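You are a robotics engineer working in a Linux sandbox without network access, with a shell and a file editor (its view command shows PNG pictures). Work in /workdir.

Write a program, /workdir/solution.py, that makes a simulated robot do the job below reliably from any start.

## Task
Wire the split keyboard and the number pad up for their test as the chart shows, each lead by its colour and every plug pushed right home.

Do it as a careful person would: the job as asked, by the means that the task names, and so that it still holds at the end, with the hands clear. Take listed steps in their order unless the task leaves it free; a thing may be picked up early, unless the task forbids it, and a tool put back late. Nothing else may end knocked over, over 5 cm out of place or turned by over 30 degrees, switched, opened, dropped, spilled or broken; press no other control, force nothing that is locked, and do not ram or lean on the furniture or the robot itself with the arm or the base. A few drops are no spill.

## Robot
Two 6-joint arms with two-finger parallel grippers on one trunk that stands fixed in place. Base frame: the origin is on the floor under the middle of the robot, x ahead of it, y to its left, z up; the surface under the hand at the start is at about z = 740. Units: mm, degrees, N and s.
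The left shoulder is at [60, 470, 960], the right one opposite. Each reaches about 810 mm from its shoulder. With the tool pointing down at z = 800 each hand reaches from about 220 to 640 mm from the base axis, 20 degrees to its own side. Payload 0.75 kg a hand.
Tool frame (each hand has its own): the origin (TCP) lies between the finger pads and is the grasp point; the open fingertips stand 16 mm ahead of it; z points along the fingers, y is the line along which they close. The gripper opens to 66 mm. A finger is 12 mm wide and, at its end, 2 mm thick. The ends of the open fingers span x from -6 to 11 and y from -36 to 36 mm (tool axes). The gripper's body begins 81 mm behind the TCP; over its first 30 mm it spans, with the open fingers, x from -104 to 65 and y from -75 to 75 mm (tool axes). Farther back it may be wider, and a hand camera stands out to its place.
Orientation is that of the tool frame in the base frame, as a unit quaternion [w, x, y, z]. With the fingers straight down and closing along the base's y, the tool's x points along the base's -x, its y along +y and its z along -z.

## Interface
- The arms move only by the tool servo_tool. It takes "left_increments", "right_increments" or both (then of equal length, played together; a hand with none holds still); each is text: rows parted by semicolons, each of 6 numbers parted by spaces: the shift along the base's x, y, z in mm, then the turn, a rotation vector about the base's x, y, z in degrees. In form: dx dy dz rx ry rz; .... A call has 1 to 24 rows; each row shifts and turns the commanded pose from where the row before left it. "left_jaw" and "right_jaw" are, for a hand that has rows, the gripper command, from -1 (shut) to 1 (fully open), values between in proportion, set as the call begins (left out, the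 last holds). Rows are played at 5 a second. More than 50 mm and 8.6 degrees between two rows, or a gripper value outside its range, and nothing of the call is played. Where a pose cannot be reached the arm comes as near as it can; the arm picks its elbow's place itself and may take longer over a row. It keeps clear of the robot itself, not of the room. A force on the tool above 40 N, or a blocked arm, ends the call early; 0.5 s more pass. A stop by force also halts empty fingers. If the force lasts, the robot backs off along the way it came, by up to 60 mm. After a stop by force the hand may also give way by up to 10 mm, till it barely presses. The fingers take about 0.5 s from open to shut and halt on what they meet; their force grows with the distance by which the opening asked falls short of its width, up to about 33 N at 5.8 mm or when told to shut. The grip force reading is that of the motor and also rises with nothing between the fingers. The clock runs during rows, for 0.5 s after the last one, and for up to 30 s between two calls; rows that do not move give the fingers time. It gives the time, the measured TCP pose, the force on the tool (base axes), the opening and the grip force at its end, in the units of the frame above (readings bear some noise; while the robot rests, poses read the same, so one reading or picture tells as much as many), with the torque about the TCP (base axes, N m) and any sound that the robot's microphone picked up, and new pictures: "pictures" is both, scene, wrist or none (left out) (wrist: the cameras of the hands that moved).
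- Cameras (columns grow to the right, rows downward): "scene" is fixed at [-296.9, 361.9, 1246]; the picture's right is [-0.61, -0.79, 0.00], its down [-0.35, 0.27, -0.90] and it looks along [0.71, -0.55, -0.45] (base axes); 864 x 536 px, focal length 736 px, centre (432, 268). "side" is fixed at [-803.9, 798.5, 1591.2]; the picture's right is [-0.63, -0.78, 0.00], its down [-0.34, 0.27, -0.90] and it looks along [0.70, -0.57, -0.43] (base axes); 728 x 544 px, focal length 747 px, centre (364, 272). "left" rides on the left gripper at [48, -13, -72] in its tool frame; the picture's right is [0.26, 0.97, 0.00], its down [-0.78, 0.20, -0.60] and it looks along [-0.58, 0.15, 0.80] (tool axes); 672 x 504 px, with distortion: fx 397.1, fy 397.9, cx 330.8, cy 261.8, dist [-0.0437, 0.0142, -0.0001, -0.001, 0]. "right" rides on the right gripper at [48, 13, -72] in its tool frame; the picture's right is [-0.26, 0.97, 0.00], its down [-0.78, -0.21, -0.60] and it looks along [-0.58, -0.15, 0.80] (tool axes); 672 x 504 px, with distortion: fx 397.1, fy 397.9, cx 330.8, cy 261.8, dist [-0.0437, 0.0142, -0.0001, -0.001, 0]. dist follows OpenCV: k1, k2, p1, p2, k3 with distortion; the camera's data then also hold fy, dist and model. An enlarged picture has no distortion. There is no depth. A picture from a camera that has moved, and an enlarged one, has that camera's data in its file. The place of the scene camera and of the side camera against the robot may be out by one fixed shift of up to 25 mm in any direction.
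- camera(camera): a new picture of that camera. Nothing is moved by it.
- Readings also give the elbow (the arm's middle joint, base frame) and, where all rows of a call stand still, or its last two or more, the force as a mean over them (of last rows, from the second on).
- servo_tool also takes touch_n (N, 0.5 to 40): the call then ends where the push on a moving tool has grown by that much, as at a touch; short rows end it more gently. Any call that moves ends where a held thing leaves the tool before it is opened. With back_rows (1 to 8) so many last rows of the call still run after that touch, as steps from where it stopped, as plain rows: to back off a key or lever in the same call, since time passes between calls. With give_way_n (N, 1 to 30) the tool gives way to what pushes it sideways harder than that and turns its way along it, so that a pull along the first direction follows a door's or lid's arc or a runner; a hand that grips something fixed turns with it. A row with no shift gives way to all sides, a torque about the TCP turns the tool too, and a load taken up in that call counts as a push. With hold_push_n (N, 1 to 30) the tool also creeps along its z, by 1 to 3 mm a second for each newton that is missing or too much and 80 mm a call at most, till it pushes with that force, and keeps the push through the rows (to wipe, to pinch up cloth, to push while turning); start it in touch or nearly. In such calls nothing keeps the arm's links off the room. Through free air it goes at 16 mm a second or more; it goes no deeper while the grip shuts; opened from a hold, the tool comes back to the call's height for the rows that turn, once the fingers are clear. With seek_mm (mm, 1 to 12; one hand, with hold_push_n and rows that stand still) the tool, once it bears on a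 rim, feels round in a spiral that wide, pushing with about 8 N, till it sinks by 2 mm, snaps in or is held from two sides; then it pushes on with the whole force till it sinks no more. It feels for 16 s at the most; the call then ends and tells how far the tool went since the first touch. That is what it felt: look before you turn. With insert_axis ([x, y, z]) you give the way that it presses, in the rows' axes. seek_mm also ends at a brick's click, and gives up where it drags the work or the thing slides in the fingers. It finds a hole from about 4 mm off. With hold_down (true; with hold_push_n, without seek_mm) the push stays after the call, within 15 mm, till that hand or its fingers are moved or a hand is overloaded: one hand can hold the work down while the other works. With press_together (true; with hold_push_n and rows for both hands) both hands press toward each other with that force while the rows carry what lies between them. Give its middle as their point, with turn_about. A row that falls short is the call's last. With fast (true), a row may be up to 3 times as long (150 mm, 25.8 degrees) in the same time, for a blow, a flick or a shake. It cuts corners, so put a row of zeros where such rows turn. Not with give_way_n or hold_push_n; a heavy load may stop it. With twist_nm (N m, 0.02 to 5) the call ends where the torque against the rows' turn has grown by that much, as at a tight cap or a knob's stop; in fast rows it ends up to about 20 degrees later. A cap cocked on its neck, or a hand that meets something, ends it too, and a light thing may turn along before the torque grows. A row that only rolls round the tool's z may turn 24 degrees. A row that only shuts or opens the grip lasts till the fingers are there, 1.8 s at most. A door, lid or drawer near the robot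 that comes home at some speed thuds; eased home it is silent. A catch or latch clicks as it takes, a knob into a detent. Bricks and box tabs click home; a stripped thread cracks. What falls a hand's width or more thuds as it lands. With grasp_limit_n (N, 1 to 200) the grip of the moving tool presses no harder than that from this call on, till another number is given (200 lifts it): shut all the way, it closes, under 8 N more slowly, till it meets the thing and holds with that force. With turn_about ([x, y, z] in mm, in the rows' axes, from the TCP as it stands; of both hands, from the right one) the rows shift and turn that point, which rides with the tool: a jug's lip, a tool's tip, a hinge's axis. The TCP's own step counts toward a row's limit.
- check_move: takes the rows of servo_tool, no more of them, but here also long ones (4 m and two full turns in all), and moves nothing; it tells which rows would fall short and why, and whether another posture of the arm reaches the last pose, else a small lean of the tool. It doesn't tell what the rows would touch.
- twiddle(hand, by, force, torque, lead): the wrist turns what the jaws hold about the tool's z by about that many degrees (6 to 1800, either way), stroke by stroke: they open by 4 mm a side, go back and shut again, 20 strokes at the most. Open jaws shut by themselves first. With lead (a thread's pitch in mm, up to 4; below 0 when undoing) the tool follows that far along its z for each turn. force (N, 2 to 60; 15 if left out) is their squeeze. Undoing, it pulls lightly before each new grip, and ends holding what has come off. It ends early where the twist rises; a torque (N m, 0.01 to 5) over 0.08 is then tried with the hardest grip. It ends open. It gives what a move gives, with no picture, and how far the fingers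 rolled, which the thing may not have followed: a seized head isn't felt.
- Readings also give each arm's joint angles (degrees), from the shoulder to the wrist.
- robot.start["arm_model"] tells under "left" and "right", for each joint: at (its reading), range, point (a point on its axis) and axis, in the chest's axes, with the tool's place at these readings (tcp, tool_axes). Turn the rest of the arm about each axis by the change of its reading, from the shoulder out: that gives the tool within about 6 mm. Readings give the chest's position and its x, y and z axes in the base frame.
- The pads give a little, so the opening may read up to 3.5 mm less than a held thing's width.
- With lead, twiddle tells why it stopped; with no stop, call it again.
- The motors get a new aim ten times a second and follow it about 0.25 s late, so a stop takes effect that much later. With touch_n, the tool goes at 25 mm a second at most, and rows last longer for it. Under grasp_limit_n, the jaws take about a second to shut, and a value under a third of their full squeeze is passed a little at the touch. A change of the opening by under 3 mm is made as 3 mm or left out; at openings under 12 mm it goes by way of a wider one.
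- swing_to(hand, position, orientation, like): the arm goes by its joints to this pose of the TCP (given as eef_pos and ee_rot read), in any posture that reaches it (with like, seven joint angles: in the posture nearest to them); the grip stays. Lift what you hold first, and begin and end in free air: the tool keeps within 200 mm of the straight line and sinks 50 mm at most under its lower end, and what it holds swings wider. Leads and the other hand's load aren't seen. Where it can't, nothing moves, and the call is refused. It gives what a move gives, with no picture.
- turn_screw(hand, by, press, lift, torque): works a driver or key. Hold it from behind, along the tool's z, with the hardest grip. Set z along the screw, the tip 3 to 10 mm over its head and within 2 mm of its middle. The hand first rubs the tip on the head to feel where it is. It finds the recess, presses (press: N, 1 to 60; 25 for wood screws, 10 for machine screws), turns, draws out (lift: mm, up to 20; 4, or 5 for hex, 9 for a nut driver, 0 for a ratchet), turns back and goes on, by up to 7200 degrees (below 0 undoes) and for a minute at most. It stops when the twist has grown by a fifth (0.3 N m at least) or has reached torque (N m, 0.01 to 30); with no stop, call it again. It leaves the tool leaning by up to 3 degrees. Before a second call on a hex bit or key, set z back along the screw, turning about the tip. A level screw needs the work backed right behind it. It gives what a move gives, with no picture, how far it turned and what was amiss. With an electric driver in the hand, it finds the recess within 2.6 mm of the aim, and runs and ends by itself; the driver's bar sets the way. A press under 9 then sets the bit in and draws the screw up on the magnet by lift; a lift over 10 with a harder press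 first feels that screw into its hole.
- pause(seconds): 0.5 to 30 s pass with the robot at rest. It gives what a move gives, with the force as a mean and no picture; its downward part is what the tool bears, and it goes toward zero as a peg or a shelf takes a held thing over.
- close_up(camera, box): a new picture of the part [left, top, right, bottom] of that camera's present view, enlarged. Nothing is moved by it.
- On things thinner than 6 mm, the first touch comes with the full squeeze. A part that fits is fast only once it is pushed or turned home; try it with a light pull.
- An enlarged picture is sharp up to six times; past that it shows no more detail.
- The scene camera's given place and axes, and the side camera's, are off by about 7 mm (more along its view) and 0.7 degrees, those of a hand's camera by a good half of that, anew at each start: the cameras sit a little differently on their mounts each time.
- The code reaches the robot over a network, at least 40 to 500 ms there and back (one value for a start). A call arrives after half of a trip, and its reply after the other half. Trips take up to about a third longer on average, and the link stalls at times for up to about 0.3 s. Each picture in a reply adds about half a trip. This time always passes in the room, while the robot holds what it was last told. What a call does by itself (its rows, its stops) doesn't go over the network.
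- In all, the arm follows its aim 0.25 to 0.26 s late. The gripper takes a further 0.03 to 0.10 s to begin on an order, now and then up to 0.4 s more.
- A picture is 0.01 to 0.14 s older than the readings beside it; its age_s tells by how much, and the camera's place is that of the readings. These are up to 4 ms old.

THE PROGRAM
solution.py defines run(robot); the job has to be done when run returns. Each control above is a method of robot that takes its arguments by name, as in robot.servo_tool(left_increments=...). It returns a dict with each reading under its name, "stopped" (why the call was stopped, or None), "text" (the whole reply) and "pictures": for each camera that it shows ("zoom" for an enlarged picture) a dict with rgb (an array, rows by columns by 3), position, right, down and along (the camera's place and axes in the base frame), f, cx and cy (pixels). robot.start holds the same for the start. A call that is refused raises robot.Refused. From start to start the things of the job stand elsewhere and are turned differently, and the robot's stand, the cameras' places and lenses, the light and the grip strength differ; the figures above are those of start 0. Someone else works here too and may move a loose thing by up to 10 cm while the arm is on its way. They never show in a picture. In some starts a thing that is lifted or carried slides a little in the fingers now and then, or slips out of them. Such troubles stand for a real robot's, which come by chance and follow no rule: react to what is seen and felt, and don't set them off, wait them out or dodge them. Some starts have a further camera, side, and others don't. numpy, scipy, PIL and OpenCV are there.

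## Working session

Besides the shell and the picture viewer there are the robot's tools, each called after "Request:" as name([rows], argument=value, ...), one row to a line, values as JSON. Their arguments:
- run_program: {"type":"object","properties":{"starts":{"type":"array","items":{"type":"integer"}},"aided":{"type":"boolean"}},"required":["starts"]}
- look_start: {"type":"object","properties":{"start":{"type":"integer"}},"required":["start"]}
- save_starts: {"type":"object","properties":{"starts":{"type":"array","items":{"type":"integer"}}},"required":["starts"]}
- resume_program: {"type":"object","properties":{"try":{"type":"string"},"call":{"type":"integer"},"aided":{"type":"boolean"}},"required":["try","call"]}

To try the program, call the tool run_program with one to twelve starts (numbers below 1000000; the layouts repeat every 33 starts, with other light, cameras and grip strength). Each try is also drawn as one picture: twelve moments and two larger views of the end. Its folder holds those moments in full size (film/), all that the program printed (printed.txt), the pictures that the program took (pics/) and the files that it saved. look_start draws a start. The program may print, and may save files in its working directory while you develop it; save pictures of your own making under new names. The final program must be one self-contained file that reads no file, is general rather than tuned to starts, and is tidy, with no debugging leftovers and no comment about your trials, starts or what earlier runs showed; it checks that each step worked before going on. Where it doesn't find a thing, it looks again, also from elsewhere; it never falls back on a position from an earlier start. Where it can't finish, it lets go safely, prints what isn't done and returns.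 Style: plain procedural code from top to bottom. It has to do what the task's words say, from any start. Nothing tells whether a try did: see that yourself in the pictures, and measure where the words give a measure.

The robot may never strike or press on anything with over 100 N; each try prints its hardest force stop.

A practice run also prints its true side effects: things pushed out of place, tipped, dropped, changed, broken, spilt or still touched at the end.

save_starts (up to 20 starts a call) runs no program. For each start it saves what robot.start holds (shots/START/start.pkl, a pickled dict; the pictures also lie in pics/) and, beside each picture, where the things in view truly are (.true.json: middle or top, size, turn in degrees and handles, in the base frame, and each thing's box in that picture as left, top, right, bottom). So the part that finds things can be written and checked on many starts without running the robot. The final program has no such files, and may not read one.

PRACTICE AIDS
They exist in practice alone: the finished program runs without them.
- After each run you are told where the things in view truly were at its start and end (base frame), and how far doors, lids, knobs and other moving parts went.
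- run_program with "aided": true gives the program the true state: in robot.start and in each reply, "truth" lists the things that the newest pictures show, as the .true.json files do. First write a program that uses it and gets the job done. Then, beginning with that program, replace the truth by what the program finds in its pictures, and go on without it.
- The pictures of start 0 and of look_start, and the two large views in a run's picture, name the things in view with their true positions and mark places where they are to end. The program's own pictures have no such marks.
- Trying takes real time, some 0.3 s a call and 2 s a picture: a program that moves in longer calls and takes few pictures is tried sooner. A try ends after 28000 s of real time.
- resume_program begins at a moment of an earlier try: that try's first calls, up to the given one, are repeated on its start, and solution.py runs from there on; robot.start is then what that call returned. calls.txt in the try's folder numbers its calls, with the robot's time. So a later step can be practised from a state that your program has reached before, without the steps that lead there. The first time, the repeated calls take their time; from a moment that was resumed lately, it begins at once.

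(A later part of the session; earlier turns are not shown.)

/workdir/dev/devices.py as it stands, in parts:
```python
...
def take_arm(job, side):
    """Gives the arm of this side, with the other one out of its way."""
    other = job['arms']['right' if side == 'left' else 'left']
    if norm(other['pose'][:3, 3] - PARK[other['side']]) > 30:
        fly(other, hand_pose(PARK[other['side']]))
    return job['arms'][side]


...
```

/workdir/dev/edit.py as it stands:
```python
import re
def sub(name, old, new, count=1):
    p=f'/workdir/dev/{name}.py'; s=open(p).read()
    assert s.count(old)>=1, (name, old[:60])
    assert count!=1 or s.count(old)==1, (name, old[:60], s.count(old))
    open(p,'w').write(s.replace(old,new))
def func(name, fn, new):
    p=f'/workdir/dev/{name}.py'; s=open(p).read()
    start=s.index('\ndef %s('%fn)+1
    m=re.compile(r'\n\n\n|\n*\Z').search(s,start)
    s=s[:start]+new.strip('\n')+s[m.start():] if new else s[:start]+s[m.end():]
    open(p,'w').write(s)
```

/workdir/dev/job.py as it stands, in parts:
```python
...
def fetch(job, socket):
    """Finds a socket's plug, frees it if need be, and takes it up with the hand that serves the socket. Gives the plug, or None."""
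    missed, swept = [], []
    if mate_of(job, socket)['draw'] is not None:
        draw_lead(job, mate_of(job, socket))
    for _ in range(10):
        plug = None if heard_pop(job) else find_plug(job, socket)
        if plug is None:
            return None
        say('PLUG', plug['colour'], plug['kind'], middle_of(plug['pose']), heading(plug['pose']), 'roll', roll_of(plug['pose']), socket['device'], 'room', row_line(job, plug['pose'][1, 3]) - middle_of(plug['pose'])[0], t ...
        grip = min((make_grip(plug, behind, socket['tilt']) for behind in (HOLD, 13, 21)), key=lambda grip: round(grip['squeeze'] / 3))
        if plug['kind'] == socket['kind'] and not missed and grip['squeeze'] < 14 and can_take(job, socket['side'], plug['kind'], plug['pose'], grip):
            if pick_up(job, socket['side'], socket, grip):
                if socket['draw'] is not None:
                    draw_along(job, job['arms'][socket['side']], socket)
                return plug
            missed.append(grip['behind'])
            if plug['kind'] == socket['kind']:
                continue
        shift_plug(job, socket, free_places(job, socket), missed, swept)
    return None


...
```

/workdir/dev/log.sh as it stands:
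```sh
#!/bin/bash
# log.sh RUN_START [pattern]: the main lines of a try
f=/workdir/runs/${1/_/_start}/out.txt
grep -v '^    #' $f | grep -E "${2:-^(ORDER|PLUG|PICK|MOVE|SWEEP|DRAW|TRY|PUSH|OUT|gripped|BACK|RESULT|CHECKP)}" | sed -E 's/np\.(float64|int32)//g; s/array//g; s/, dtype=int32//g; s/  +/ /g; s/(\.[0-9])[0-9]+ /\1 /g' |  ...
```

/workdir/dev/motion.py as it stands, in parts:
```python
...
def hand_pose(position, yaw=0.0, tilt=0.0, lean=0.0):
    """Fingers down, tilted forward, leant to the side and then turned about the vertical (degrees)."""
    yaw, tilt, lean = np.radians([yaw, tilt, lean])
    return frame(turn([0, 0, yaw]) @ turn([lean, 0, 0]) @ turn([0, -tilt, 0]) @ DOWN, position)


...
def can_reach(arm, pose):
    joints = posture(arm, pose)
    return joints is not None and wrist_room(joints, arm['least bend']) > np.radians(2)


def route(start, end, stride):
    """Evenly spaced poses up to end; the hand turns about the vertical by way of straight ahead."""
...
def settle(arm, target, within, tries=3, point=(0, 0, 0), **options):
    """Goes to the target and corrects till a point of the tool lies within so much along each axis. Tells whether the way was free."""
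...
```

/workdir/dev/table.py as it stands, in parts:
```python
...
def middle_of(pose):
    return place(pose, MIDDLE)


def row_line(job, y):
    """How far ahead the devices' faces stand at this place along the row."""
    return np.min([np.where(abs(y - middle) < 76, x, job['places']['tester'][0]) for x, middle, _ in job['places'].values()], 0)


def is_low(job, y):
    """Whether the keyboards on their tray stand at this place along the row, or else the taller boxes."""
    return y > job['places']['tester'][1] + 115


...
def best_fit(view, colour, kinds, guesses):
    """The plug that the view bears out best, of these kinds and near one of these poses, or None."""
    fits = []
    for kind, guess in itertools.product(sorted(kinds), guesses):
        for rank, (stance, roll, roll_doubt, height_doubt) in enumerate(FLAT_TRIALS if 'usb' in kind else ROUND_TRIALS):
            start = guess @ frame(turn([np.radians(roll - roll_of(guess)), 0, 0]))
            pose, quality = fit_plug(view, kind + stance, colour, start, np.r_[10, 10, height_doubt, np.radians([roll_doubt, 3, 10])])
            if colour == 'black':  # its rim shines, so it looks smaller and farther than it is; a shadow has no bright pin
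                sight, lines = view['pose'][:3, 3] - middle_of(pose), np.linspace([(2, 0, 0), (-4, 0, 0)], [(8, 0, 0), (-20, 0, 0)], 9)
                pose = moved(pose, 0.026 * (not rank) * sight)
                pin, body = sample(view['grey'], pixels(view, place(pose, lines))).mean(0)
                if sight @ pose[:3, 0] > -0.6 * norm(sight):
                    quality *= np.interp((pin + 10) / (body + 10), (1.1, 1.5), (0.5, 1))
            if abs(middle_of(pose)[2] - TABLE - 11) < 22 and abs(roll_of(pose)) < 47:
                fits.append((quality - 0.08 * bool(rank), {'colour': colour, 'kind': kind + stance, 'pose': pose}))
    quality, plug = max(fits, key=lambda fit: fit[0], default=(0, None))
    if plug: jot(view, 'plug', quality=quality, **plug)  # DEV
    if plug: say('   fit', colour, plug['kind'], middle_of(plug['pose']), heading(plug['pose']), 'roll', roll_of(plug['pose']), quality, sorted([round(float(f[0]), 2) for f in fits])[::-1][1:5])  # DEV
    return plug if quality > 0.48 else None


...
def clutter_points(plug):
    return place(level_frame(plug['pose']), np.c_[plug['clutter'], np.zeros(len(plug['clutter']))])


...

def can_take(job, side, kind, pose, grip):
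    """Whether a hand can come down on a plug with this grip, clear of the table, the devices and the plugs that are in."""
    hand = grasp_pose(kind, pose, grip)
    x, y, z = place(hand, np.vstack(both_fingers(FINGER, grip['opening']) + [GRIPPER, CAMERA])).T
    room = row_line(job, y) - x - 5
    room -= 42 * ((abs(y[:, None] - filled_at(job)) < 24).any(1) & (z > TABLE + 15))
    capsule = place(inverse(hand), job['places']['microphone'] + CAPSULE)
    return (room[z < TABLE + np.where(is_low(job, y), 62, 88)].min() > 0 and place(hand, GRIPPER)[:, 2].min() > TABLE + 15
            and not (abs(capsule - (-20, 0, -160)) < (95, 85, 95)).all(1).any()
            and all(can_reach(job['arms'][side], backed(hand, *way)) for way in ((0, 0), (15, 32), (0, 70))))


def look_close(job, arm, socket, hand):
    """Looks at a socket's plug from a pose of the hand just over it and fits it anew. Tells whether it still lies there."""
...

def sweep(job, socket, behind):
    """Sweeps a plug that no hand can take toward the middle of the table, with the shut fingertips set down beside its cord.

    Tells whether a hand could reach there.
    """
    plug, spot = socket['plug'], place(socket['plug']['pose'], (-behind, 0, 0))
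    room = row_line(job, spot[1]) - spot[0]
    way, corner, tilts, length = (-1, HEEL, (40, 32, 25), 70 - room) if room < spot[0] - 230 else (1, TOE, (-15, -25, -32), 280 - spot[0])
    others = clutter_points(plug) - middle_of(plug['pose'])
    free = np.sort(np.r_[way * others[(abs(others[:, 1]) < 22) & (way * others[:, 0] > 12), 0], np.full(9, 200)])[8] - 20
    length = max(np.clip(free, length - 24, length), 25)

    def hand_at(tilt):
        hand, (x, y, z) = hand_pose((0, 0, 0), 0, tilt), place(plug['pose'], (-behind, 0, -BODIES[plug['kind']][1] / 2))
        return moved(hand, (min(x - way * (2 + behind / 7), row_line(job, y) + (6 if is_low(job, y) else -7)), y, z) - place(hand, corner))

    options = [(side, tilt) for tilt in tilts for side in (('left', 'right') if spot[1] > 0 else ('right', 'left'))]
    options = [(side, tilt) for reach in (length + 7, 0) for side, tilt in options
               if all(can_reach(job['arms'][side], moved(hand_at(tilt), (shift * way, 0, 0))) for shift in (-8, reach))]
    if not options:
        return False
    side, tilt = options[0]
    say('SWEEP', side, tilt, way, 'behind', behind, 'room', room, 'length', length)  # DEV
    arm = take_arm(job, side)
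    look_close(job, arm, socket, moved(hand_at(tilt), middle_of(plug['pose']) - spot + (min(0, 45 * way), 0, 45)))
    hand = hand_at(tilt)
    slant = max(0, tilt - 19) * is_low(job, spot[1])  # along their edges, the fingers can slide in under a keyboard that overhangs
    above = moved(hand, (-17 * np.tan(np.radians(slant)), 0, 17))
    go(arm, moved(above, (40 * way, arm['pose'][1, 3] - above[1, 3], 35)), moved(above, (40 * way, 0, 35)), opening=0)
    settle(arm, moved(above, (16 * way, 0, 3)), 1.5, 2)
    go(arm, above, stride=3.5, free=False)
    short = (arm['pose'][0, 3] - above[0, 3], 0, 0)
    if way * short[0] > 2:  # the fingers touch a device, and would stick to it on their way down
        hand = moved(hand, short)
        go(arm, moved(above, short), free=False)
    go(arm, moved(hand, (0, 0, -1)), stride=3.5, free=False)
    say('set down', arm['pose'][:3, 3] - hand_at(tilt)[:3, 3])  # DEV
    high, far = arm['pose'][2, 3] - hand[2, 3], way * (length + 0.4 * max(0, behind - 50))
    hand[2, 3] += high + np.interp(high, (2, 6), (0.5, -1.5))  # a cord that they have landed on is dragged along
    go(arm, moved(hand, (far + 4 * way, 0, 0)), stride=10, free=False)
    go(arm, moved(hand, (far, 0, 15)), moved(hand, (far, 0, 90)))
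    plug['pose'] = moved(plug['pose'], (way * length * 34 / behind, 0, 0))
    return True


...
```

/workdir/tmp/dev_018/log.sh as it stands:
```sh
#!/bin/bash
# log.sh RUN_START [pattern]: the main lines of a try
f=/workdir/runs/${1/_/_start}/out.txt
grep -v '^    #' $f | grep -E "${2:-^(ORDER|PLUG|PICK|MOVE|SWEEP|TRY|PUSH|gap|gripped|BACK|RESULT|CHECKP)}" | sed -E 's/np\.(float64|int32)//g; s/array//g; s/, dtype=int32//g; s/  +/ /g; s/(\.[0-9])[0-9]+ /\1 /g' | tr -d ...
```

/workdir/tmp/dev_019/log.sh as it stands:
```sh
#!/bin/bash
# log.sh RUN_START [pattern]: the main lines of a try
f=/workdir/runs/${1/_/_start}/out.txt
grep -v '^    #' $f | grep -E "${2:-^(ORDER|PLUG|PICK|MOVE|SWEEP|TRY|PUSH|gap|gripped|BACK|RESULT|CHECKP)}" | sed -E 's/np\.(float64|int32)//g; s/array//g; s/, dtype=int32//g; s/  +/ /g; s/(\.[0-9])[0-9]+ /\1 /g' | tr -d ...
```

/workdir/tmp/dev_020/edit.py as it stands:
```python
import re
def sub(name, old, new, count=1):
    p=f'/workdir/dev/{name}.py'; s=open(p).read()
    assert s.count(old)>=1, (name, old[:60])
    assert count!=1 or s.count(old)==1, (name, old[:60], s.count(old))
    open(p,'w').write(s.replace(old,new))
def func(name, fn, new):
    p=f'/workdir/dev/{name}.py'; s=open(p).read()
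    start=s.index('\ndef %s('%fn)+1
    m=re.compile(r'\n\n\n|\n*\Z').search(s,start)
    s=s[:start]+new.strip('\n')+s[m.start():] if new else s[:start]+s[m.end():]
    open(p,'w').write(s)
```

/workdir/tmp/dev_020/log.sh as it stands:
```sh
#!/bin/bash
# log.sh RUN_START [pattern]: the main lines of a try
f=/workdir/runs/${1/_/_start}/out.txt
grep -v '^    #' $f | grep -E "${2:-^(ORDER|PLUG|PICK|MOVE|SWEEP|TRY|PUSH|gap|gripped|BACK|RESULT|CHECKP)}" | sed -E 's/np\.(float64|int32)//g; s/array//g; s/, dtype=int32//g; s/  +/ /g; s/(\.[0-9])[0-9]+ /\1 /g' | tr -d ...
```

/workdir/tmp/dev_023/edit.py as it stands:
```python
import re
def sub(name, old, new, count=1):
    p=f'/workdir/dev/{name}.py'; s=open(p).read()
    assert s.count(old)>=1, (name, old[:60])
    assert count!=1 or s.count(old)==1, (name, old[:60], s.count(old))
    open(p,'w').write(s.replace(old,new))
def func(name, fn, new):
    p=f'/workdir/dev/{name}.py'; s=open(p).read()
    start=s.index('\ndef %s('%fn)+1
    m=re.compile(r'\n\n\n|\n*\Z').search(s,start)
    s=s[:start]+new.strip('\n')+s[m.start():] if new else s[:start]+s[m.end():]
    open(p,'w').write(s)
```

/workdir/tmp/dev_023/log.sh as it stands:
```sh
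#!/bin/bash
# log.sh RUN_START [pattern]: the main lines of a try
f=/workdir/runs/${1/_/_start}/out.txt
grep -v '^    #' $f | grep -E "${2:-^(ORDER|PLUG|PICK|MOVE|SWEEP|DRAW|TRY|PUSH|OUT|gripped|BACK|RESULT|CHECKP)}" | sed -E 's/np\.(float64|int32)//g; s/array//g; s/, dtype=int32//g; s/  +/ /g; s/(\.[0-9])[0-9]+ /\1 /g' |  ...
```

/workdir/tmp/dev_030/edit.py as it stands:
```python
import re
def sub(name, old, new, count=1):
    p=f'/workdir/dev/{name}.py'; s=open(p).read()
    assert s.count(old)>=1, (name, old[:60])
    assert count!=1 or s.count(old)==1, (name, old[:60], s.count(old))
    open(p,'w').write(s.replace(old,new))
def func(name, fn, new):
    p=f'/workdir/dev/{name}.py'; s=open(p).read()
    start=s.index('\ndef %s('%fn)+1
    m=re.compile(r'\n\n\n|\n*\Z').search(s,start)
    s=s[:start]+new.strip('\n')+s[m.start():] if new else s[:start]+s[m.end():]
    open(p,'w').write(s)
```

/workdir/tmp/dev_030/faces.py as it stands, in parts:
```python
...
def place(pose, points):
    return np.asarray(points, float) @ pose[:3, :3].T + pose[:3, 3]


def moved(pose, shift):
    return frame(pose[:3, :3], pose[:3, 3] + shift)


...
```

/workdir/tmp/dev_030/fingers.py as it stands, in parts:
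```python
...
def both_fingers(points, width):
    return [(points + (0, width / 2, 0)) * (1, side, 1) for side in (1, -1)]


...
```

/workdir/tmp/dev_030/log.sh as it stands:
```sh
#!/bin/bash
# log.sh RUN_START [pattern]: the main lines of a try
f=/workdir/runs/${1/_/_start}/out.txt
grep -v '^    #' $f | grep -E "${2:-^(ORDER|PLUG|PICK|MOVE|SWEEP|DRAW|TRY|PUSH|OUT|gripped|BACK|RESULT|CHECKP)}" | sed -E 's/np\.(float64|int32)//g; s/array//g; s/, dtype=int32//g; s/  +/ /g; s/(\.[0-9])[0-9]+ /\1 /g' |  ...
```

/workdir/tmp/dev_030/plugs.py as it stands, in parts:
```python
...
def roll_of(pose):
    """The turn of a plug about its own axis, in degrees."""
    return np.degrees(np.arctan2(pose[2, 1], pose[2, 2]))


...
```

```bash
cd /workdir/dev; cat > /tmp/e5.py <<'EOF'
from edit import *
sub('table',"""            if abs(middle_of(pose)[2] - TABLE - 11) < 22 and abs(roll_of(pose)) < 47:
                fits.append((quality - 0.08 * bool(rank), {'colour': colour, 'kind': kind + stance, 'pose': pose}))
""","""            height = middle_of(pose)[2] - BODIES[kind + stance][1] / 2 - TABLE
            quality -= 0.08 * bool(rank) + np.interp(height, (-20, -5, 9, 30), (0.6, 0, 0, 0.4))
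            if abs(roll_of(pose)) < 47:
                fits.append((quality, {'colour': colour, 'kind': kind + stance, 'pose': pose}))
""")
sub('table',"""def can_take(job, side, kind, pose, grip):""",'''def meets_microphone(job, hand):
    capsule = place(inverse(hand), job['places']['microphone'] + CAPSULE)
    return (abs(capsule - (-20, 0, -160)) < (95, 85, 95)).all(1).any()


def can_take(job, side, kind, pose, grip):''')
sub('table',"""    capsule = place(inverse(hand), job['places']['microphone'] + CAPSULE)
    return (room[z < TABLE + np.where(is_low(job, y), 62, 88)].min() > 0 and place(hand, GRIPPER)[:, 2].min() > TABLE + 15
            and not (abs(capsule - (-20, 0, -160)) < (95, 85, 95)).all(1).any()
            and all(""","""    return (room[z < TABLE + np.where(is_low(job, y), 62, 88)].min() > 0 and place(hand, GRIPPER)[:, 2].min() > TABLE + 15
            and not meets_microphone(job, hand)
            and all(""")
func('table','sweep','''def sweep(job, socket, behind):
    """Sweeps a plug that no hand can take toward the middle of the table, with the shut fingertips set down beside its cord.

    Tells whether a hand could reach there.
    """
    plug, spot = socket['plug'], place(socket['plug']['pose'], (-behind, 0, 0))
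    room, low = row_line(job, spot[1]) - spot[0], is_low(job, spot[1])
    way, tilts, length = (-1, (40, 32, 25), 70 - room) if room < spot[0] - 230 else (1, (-15, -25, -32), 280 - spot[0])
    others = clutter_points(plug) - middle_of(plug['pose'])
    free = np.sort(np.r_[way * others[(abs(others[:, 1]) < 22) & (way * others[:, 0] > 12), 0], np.full(9, 200)])[8] - 20
    length = max(np.clip(free, length - 24, length), 25)
    stances = [(0, tilt, 0) for tilt in tilts]
    if room < 20 and not low:  # turned sideways, the fingertips are a wedge that gets between the cord and a box
        stances = [(90 * sign, tilt, -30 * sign) for tilt in (0, 12, -12) for sign in (1, -1)] + stances

    def hand_at(stance):
        hand, (x, y, z) = hand_pose((0, 0, 0), *stance), place(plug['pose'], (-behind, 0, -BODIES[plug['kind']][1] / 2))
        tips = place(hand, np.vstack(both_fingers(FINGER[:4], 0)))
        corner = tips[tips[:, 2].argmin()]
        x = min(x - way * (2 + behind / 7) - corner[0], row_line(job, y) + (13 if low else 2) - tips[:, 0].max())
        return moved(hand, (x, y - tips[:, 1].mean(), z - corner[2]))

    options = [(side, stance) for stance in stances for side in (('left', 'right') if spot[1] > 0 else ('right', 'left'))]
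    options = [(side, stance) for reach in (length + 7, 0) for side, stance in options
               if all(can_reach(job['arms'][side], moved(hand_at(stance), (shift * way, 0, 0))) for shift in (-8, reach))]
    if not options:
        return False
    side, stance = min(options, key=lambda option: meets_microphone(job, hand_at(option[1])))
    say('SWEEP', side, stance, way, 'behind', behind, 'room', room, 'length', length)  # DEV
    arm = take_arm(job, side)
    look_close(job, arm, socket, moved(hand_at(stance), middle_of(plug['pose']) - spot + (min(0, 45 * way), 0, 45)))
    hand = hand_at(stance)
    slant = max(0, stance[1] - 19) * low  # along their edges, the fingers can slide in under a keyboard that overhangs
    above = moved(hand, (-17 * np.tan(np.radians(slant)), 0, 17))
    go(arm, moved(above, (40 * way, arm['pose'][1, 3] - above[1, 3], 35)), moved(above, (40 * way, 0, 35)), opening=0)
    settle(arm, moved(above, (16 * way, 0, 3)), 1.5, 2)
    go(arm, above, stride=3.5, free=False)
    short = (arm['pose'][0, 3] - above[0, 3], 0, 0)
    if way * short[0] > 1.5:  # the fingers touch a device, and would stick to it on their way down
        hand, above = moved(hand, short), moved(above, short)
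        go(arm, above, free=False)
    for pose in route(above, moved(hand, (0, 0, -1)), 4.6):
        if go(arm, pose, stride=3, free=False)['stopped'] or arm['force'][2] > 18:
            break
    say('set down', arm['pose'][:3, 3] - hand_at(stance)[:3, 3])  # DEV
    high, far = arm['pose'][2, 3] - hand[2, 3], way * (length + 0.4 * max(0, behind - 50))
    hand[2, 3] += high + np.interp(high, (2, 6), (0.5, -1.5))  # a cord that they have landed on is dragged along
    go(arm, moved(hand, (far + 4 * way, 0, 0)), stride=10, free=False)
    go(arm, moved(hand, (far, 0, 15)), moved(hand, (far, 0, 90)))
    plug['pose'] = moved(plug['pose'], (way * length * 34 / behind, 0, 0))
    return True
''')
sub('job',"""    for _ in range(10):
        plug = None if""","""    for _ in range(14):
        plug = None if""")
EOF
PYTHONPATH=. python /tmp/e5.py; echo black > ../tmp/only.txt
```

```text
(no output)
```

Request:
resume_program(try="032_start47", call=143, aided=true)

```text
start 47: the program ran to its end; ended at 387 s after 159 calls; force stops 0; side effects: none; picture: runs/034_start47/film.png
truly, at the start (base frame, mm): red test lead middle [413.0, 147.0, 743.0]; red small jack plug middle [428.0, 300.0, 745.0], turned -5.0 degrees; red small jack plug middle [400.0, -7.0, 745.0], turned 175.0 degrees; blue test lead middle [246.0, -19.0, 742.0]; blue narrow usb plug middle [250.0, 222.0, 744.0], turned -1.0 degrees; blue wide usb plug middle [242.0, -260.0, 745.0], turned 179.0 degrees; yellow test lead middle [356.0, -3.0, 743.0]; yellow narrow usb plug middle [363.0, 163.0, 744.0], turned -2.0 degrees; yellow wide usb plug middle [349.0, -169.0, 745.0], turned 178.0 degrees; white test lead middle [416.0, -262.0, 743.0]; white large jack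 plug middle [416.0, -95.0, 747.0], turned 1.0 degrees; white large jack plug middle [422.0, -428.0, 747.0], turned -178.0 degrees; black test lead middle [411.0, -406.0, 748.0]; black power plug middle [462.0, -241.0, 746.0], turned -7.0 degrees; black power plug middle [365.0, -574.0, 746.0], turned 177.0 degrees; left keyboard half middle [511.0, 73.0, 786.0], turned 94.0 degrees
truly, at the end (base frame, mm): red test lead middle [413.0, 147.0, 743.0]; red small jack plug middle [428.0, 300.0, 745.0], turned -5.0 degrees; red small jack plug middle [400.0, -7.0, 745.0], turned 175.0 degrees; blue test lead middle [246.0, -19.0, 742.0]; blue narrow usb plug middle [250.0, 222.0, 744.0], turned -1.0 degrees; blue wide usb plug middle [242.0, -260.0, 745.0], turned 179.0 degrees; yellow test lead middle [356.0, -3.0, 743.0]; yellow narrow usb plug middle [363.0, 163.0, 744.0], turned -2.0 degrees; yellow wide usb plug middle [349.0, -169.0, 745.0], turned 178.0 degrees; white test lead middle [416.0, -262.0, 743.0]; white large jack plug middle [416.0, -95.0, 747.0], turned 1.0 degrees; white large jack plug middle [422.0, -428.0, 748.0], turned -178.0 degrees; black test lead middle [373.0, -397.0, 773.0]; black power plug middle [455.0, -302.0, 780.0], turned 90.0 degrees; black power plug middle [456.0, -497.0, 780.0], turned 90.0 degrees; right keyboard half middle [523.0, 220.0, 786.0], turned 90.0 degrees
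Not done: the white lead is not in the MIC socket of the tester.
Not done: the white lead is not in the OUT socket of the microphone.
Not done: the yellow lead is not in the USB socket of the number pad.
Not done: the yellow lead is not in the PAD socket of the tester.
Not done: the blue lead is not in the USB socket of the left half.
Not done: the blue lead is not in the KEYS socket of the tester.
Not done: the red lead is not in the LINK socket of the right half.
Not done: the red lead is not in the LINK socket of the left half.
```

```bash
cd /workdir; : > tmp/only.txt; grep -v "^down on" runs/034_start47/out.txt | cut -c1-175 | sed -n 1,50p; dev/log.sh 034_47 | head -30
```

```text
RESUMED /workdir/runs/032_start47/cp_0143_black_tester.pkl
CHECKPOINT 143 black tester
    #144 r 9 at [ 422.43 -298.76  871.44] aim [ 2.3   1.57 -0.71] F [ 1. -0.  4.] w 66.00  t183/1
again tester POWER [ 0.44  0.41 -0.29  0.09  0.23 -0.34] 35 35 
OUT None 0
    #147 r 6 at [ 413.41 -238.51  885.89] aim [ 7.12 -0.8   0.17] F [-8. -4. -0.] w 66.00  t186/4
   fit black power [ 457.96 -237.48  746.77] 81.92 roll 6.73 0.80 [0.8, 0.8, 0.72, 0.71]
PLUG black power [ 457.96 -237.48  746.77] 81.92 roll 6.73 tester room 8.13 T[462.0, -241.0, 746.0]/-7.0/90 [365.0, -574.0, 746.0]/177.0/90
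SWEEP right (90, 0, -30) -1 behind 34 room 10.86 length 35.14
    #150 r 24 at [ 413.03 -232.93  802.25] aim [ 2.8   2.03 -3.74] F [1. 2. 3.] w 45.10  t193/10
    #151 r 1 at [ 413.14 -232.75  801.46] aim [ 2.69  1.85 -2.95] F [1. 2. 2.] w 45.10  t194/10
   fit black power [ 458.23 -234.62  745.89] 80.22 roll 1.02 0.59 [0.57, 0.29, 0.28, 0.13]
    #153 r 3 at [ 416.8  -254.26  806.79] aim [4.57 3.36 5.3 ] F [ 6.  6. -4.] w 0.00  t195/12
    #154 r 2 at [ 440.91 -252.25  776.65] aim [7.21 5.27 0.79] F [-5. -4.  4.] w 0.00  t196/12
    #155 r 2 at [ 440.02 -252.26  775.76] aim [2.65 4.88 3.38] F [ 4.  2. -3.] w 0.00  t197/12
    #156 r 7 at [ 454.99 -251.22  773.16] aim [7.97 4.15 1.14] F [-6. -4.  4.] w 0.00  t199/13
    #157 r 5 at [ 455.13 -251.79  767.94] aim [ 2.61  0.71 -2.3 ] F [2. 1. 2.] w 0.00  t201/14
    #158 r 4 at [ 456.03 -253.24  763.68] aim [6.07 6.69 1.68] F [-4. -4.  4.] w 0.00  t202/15
    #159 r 3 at [ 457.53 -251.47  760.11] aim [4.85 5.83 0.49] F [-6. -3.  8.] w 0.00  t203/16
    #160 r 5 at [ 457.5  -251.5   759.74] aim [-1.42  2.8  -7.89] F [-4. -1. 13.] w 0.00  t205/17
set down [2.14 0.38 3.66]
    #161 r 5 at [ 418.9  -256.38  759.05] aim [0.65 7.87 4.26] F [ 6.  4. -3.] w 0.00  t206/19
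    #162 r 4 at [ 421.27 -253.94  848.93] aim [ 7.21  7.01 10.76] F [-1. -1. -6.] w 0.00  t208/21
    #163 r 24 at [ 413.19 -234.35  882.38] aim [ 4.75 -2.76 -2.18] F [-2.  0.  2.] w 66.00  heard: thud t213/24
   fit black power [ 444.06 -218.28  747.23] 72.42 roll 4.05 0.85 [0.72, 0.28, 0.17]
PLUG black power [ 444.06 -218.28  747.23] 72.42 roll 4.05 tester room 22.04 T[449.0, -221.0, 746.0]/163.0/90 [358.0, -563.0, 746.0]/-11.0/90
MOVE to [ 374.23 -253.    747.23    0.      0.     72.42] 0
PICK right {'behind': 39.0, 'tilt': 5.0, 'lean': -15.0, 'turned': 0.0, 'width': 5.5, 'opening': 18.5, 'aside': 0.0, 'squeeze': 0.0}
    #166 r 18 at [ 426.98 -236.08  792.56] aim [ 4.46 -0.34 -1.3 ] F [0. 1. 3.] w 44.90  t218/29
   fit black power [ 445.65 -214.84  743.28] 73.53 roll -3.57 0.52 [0.5, 0.5, 0.43, 0.01]
    #168 r 2 at [ 432.79 -235.43  772.34] aim [9.61 2.41 3.02] F [-7. -4.  3.] w 18.90  t220/31
    #169 r 7 at [ 435.97 -236.07  757.28] aim [11.12  1.72 -1.61] F [-13.  -8.  16.] w 19.60  t222/31
down [-0.25 -0.4  -0.91 -0.02 -0.15  0.08]
    #170 r 2 at [ 435.35 -236.01  757.39] aim [8.9  1.5  7.65] F [-2. -0. -4.] w 18.70  t223/32
    #171 r 4 at [ 435.44 -236.41  757.49] aim [8.8  1.9  7.55] F [ 0.  0. -0.] w 5.60  t224/33
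gripped 5.60 True [-36.17  -0.02  17.56  11.     3.51  -0.59]
    #172 r 3 at [ 427.92 -238.18  787.61] aim [4.18 4.95 9.11] F [ 6.  5. -5.] w 5.60  t226/34
    #173 r 6 at [ 362.05 -287.04  773.46] aim [ 4.48 -2.33 -2.54] F [1. 2. 3.] w 5.60  t228/36
    #174 r 4 at [ 362.98 -288.22  765.76] aim [ 4.4  -2.65 -2.46] F [2. 1. 3.] w 5.60  t229/38
    #175 r 3 at [ 363.08 -288.65  762.26] aim [ 7.85  0.2  -1.19] F [-3. -2.  4.] w 5.60  t230/39
    #176 r 3 at [ 364.6  -288.41  759.14] aim [ 5.06 -0.9  -2.75] F [-0.  0.  3.] w 5.60  t231/41
    #177 r 3 at [ 364.3  -288.62  757.85] aim [ 6.55  1.09 -4.71] F [-6. -3. 11.] w 5.60  t232/42
put -4 [ 1.33 -0.1  -0.05]
    #178 r 2 at [ 363.18 -288.87  759.97] aim [8.27 1.23 4.65] F [ 4.  3. -5.] w 5.60  t234/43
    #179 r 2 at [ 362.87 -289.37  760.07] aim [6.94 1.22 1.79] F [-1. -0. -2.] w 5.60  t234/44
    #180 r 2 at [ 362.77 -289.27  759.97] aim [7.04 1.12 1.89] F [ 1.  0. -1.] w 17.70  t236/45
    #181 r 6 at [ 357.25 -308.38  835.82] aim [ 4.7  -2.92  3.19] F [ 6.  5. -3.] w 17.70  t237/46
    #182 r 16 at [ 364.22 -264.74  885.46] aim [ 3.2  -3.65 -4.14] F [1. 1. 2.] w 65.80  t241/48
   fit black power [ 366.93 -266.97  749.34] 56.90 roll 10.53 0.77 [0.68, 0.27, 0.19]
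PLUG black power [ 366.93 -266.97  749.34] 56.90 roll 10.53 tester room 99.16 T[371.0, -270.0, 746.0]/148.0/90 [357.0, -573.0, 746.0]/-38.0/90
CHECKPOINT 143 black tester
OUT None 0
PLUG black power [ 457.9 -237.4 746.77] 81.9 roll 6.7 tester room 8.1 T[462.0, -241.0, 746.0]/-7.0/90 [365.0, -574.0, 746.0]/177.0/90
SWEEP right (90, 0, -30) -1 behind 34 room 10.8 length 35.14
PLUG black power [ 444.0 -218.2 747.23] 72.4 roll 4.0 tester room 22.0 T[449.0, -221.0, 746.0]/163.0/90 [358.0, -563.0, 746.0]/-11.0/90
MOVE to [ 374.2 -253. 747.2 0. 0. 72.42] 0
PICK right {39.0, 5.0, -15.0, 0.0, 5.5, 18.5, 0.0, 0.0}
gripped 5.6 True [-36.1 -0.0 17.5 11. 3.5 -0.59]
PLUG black power [ 366.9 -266.9 749.34] 56.9 roll 10.5 tester room 99.1 T[371.0, -270.0, 746.0]/148.0/90 [357.0, -573.0, 746.0]/-38.0/90
PICK right {17.0, 20.0, 0.0, 0.0, 11.9, 24.9, 0.0, 0.0}
gripped 10.7 True [-11.5 0.3 17.3 1.2 17.9 -0.03]
TRY power tester right 20 home True [9.6 0.1 1.57]
OUT -1.4 0.60
RESULT black tester True
CHECKPOINT 235 black supply
OUT None 0
PLUG black power [ 362.3 -572.4 749.88] -72.8 roll 12.2 supply room 103.7 T[456.0, -302.0, 781.0]/90.0/88 [364.0, -574.0, 746.0]/17.0/90
MOVE to [ 389.1 -539.7 749.8 0. 0. -72.84] 0
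PICK right {17.0, 30.0, 0.0, 0.0, 11.9, 24.9, 0.0, 0.0}
gripped 10.7 True [-10.3 -1.9 21.6 -3.1 25.9 1.23]
PLUG black power [ 387.4 -526.8 749.34] -62.2 roll -1.0 supply room 78.6 T[456.0, -302.0, 780.0]/90.0/89 [389.0, -529.0, 746.0]/27.0/90
PICK right {21.0, 20.0, 0.0, 0.0, 11.9, 24.9, 0.0, 0.0}
gripped 10.7 True [-14.5 -0.5 19.9 2.9 15.0 -0.37]
TRY power supply right 20 home True [9.3 0.0 0.54]
OUT -1.4 0.60
RESULT black supply True
CHECKPOINT 294 black tester
OUT -1.3 -0.54
RESULT black tester True
CHECKPOINT 297 black supply
```

```bash
cd /workdir; ls; cat solution.py; cat tmp/only.txt; cat tmp/resume.txt 2>/dev/null; df -h /workdir | tail -1; wc -l dev/*.py; ls runs | tail -30
```

```text
dev
montage.py
pics
runs
shots
solution.py
start0
tmp
import sys; sys.path.insert(0,'/workdir/dev'); from job import *
/workdir/runs/032_start47/cp_0143_black_tester.pkl
/dev/vda        252G   21G   61G  26% /
    12 dev/a1.py
     8 dev/a2.py
    44 dev/a3.py
    12 dev/a4.py
    16 dev/b1.py
     9 dev/b2.py
    34 dev/b3.py
    29 dev/b4.py
     9 dev/b5.py
    21 dev/b6.py
    15 dev/build.py
    14 dev/c1.py
    16 dev/c2.py
    32 dev/d1.py
    35 dev/d10.py
    30 dev/d11.py
    17 dev/d12.py
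    26 dev/d13.py
    27 dev/d14.py
    27 dev/d15.py
    12 dev/d16.py
    30 dev/d17.py
     7 dev/d18.py
    17 dev/d19.py
    24 dev/d2.py
    15 dev/d20.py
     9 dev/d21.py
    14 dev/d22.py
    37 dev/d3.py
    40 dev/d4.py
    15 dev/d5.py
    19 dev/d6.py
    21 dev/d7.py
    11 dev/d8.py
    21 dev/d9.py
   174 dev/devices.py
    12 dev/edit.py
    30 dev/experiment.py
   286 dev/faces.py
    39 dev/fingers.py
    11 dev/gaps.py
    11 dev/hist.py
    71 dev/hooks.py
   320 dev/job.py
    35 dev/kin.py
    57 dev/lib.py
    38 dev/m0.py
    23 dev/m1.py
   250 dev/motion.py
    13 dev/mv.py
    13 dev/picks.py
   205 dev/plugs.py
    21 dev/r1.py
    25 dev/r10.py
    22 dev/r11.py
    17 dev/r2.py
    14 dev/r3.py
    17 dev/r4.py
    16 dev/r5.py
    40 dev/r6.py
    25 dev/r7.py
    20 dev/r8.py
    11 dev/r9.py
    12 dev/show.py
    25 dev/slack.py
    23 dev/t1.py
    15 dev/t10.py
    51 dev/t11.py
    11 dev/t12.py
    14 dev/t13.py
    22 dev/t14.py
    23 dev/t2.py
    20 dev/t3.py
    22 dev/t4.py
    23 dev/t5.py
    20 dev/t6.py
    29 dev/t7.py
    34 dev/t8.py
    23 dev/t9.py
   454 dev/table.py
    41 dev/view.py
  3403 total
029_start4
029_start6
029_start8
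030_start0
030_start10
030_start13
030_start18
030_start20
030_start22
030_start23
030_start24
030_start25
030_start5
030_start7
030_start9
031_start22
032_start34
032_start35
032_start36
032_start37
032_start39
032_start41
032_start47
032_start50
032_start59
032_start60
032_start61
032_start63
033_start47
034_start47
```

```bash
cd /workdir; cat dev/build.py; python dev/build.py; wc -l tmp/built.py
```

```text
"""Concatenates the modules into one self-contained file."""
import re, sys
out = []
for name in 'faces plugs fingers motion devices table job'.split():
    for line in open(f'/workdir/dev/{name}.py').read().split('\n'):
        if '# DEV-ALT' in line:
            line = re.match(' *', line).group() + line.split('# DEV-ALT')[1].strip()
        elif line.endswith('# DEV'):
            continue
        out.append(line)
text = '\n'.join(out)
text = re.sub(r'\n+(# -{20,})', r'\n\n\n\1', text)
text = re.sub(r'\n{4,}', '\n\n\n', text).rstrip('\n') + '\n'
open(sys.argv[1] if len(sys.argv) > 1 else '/workdir/tmp/built.py', 'w').write(text)
print(len(text.split('\n')), 'lines')
1676 lines
1675 tmp/built.py
```

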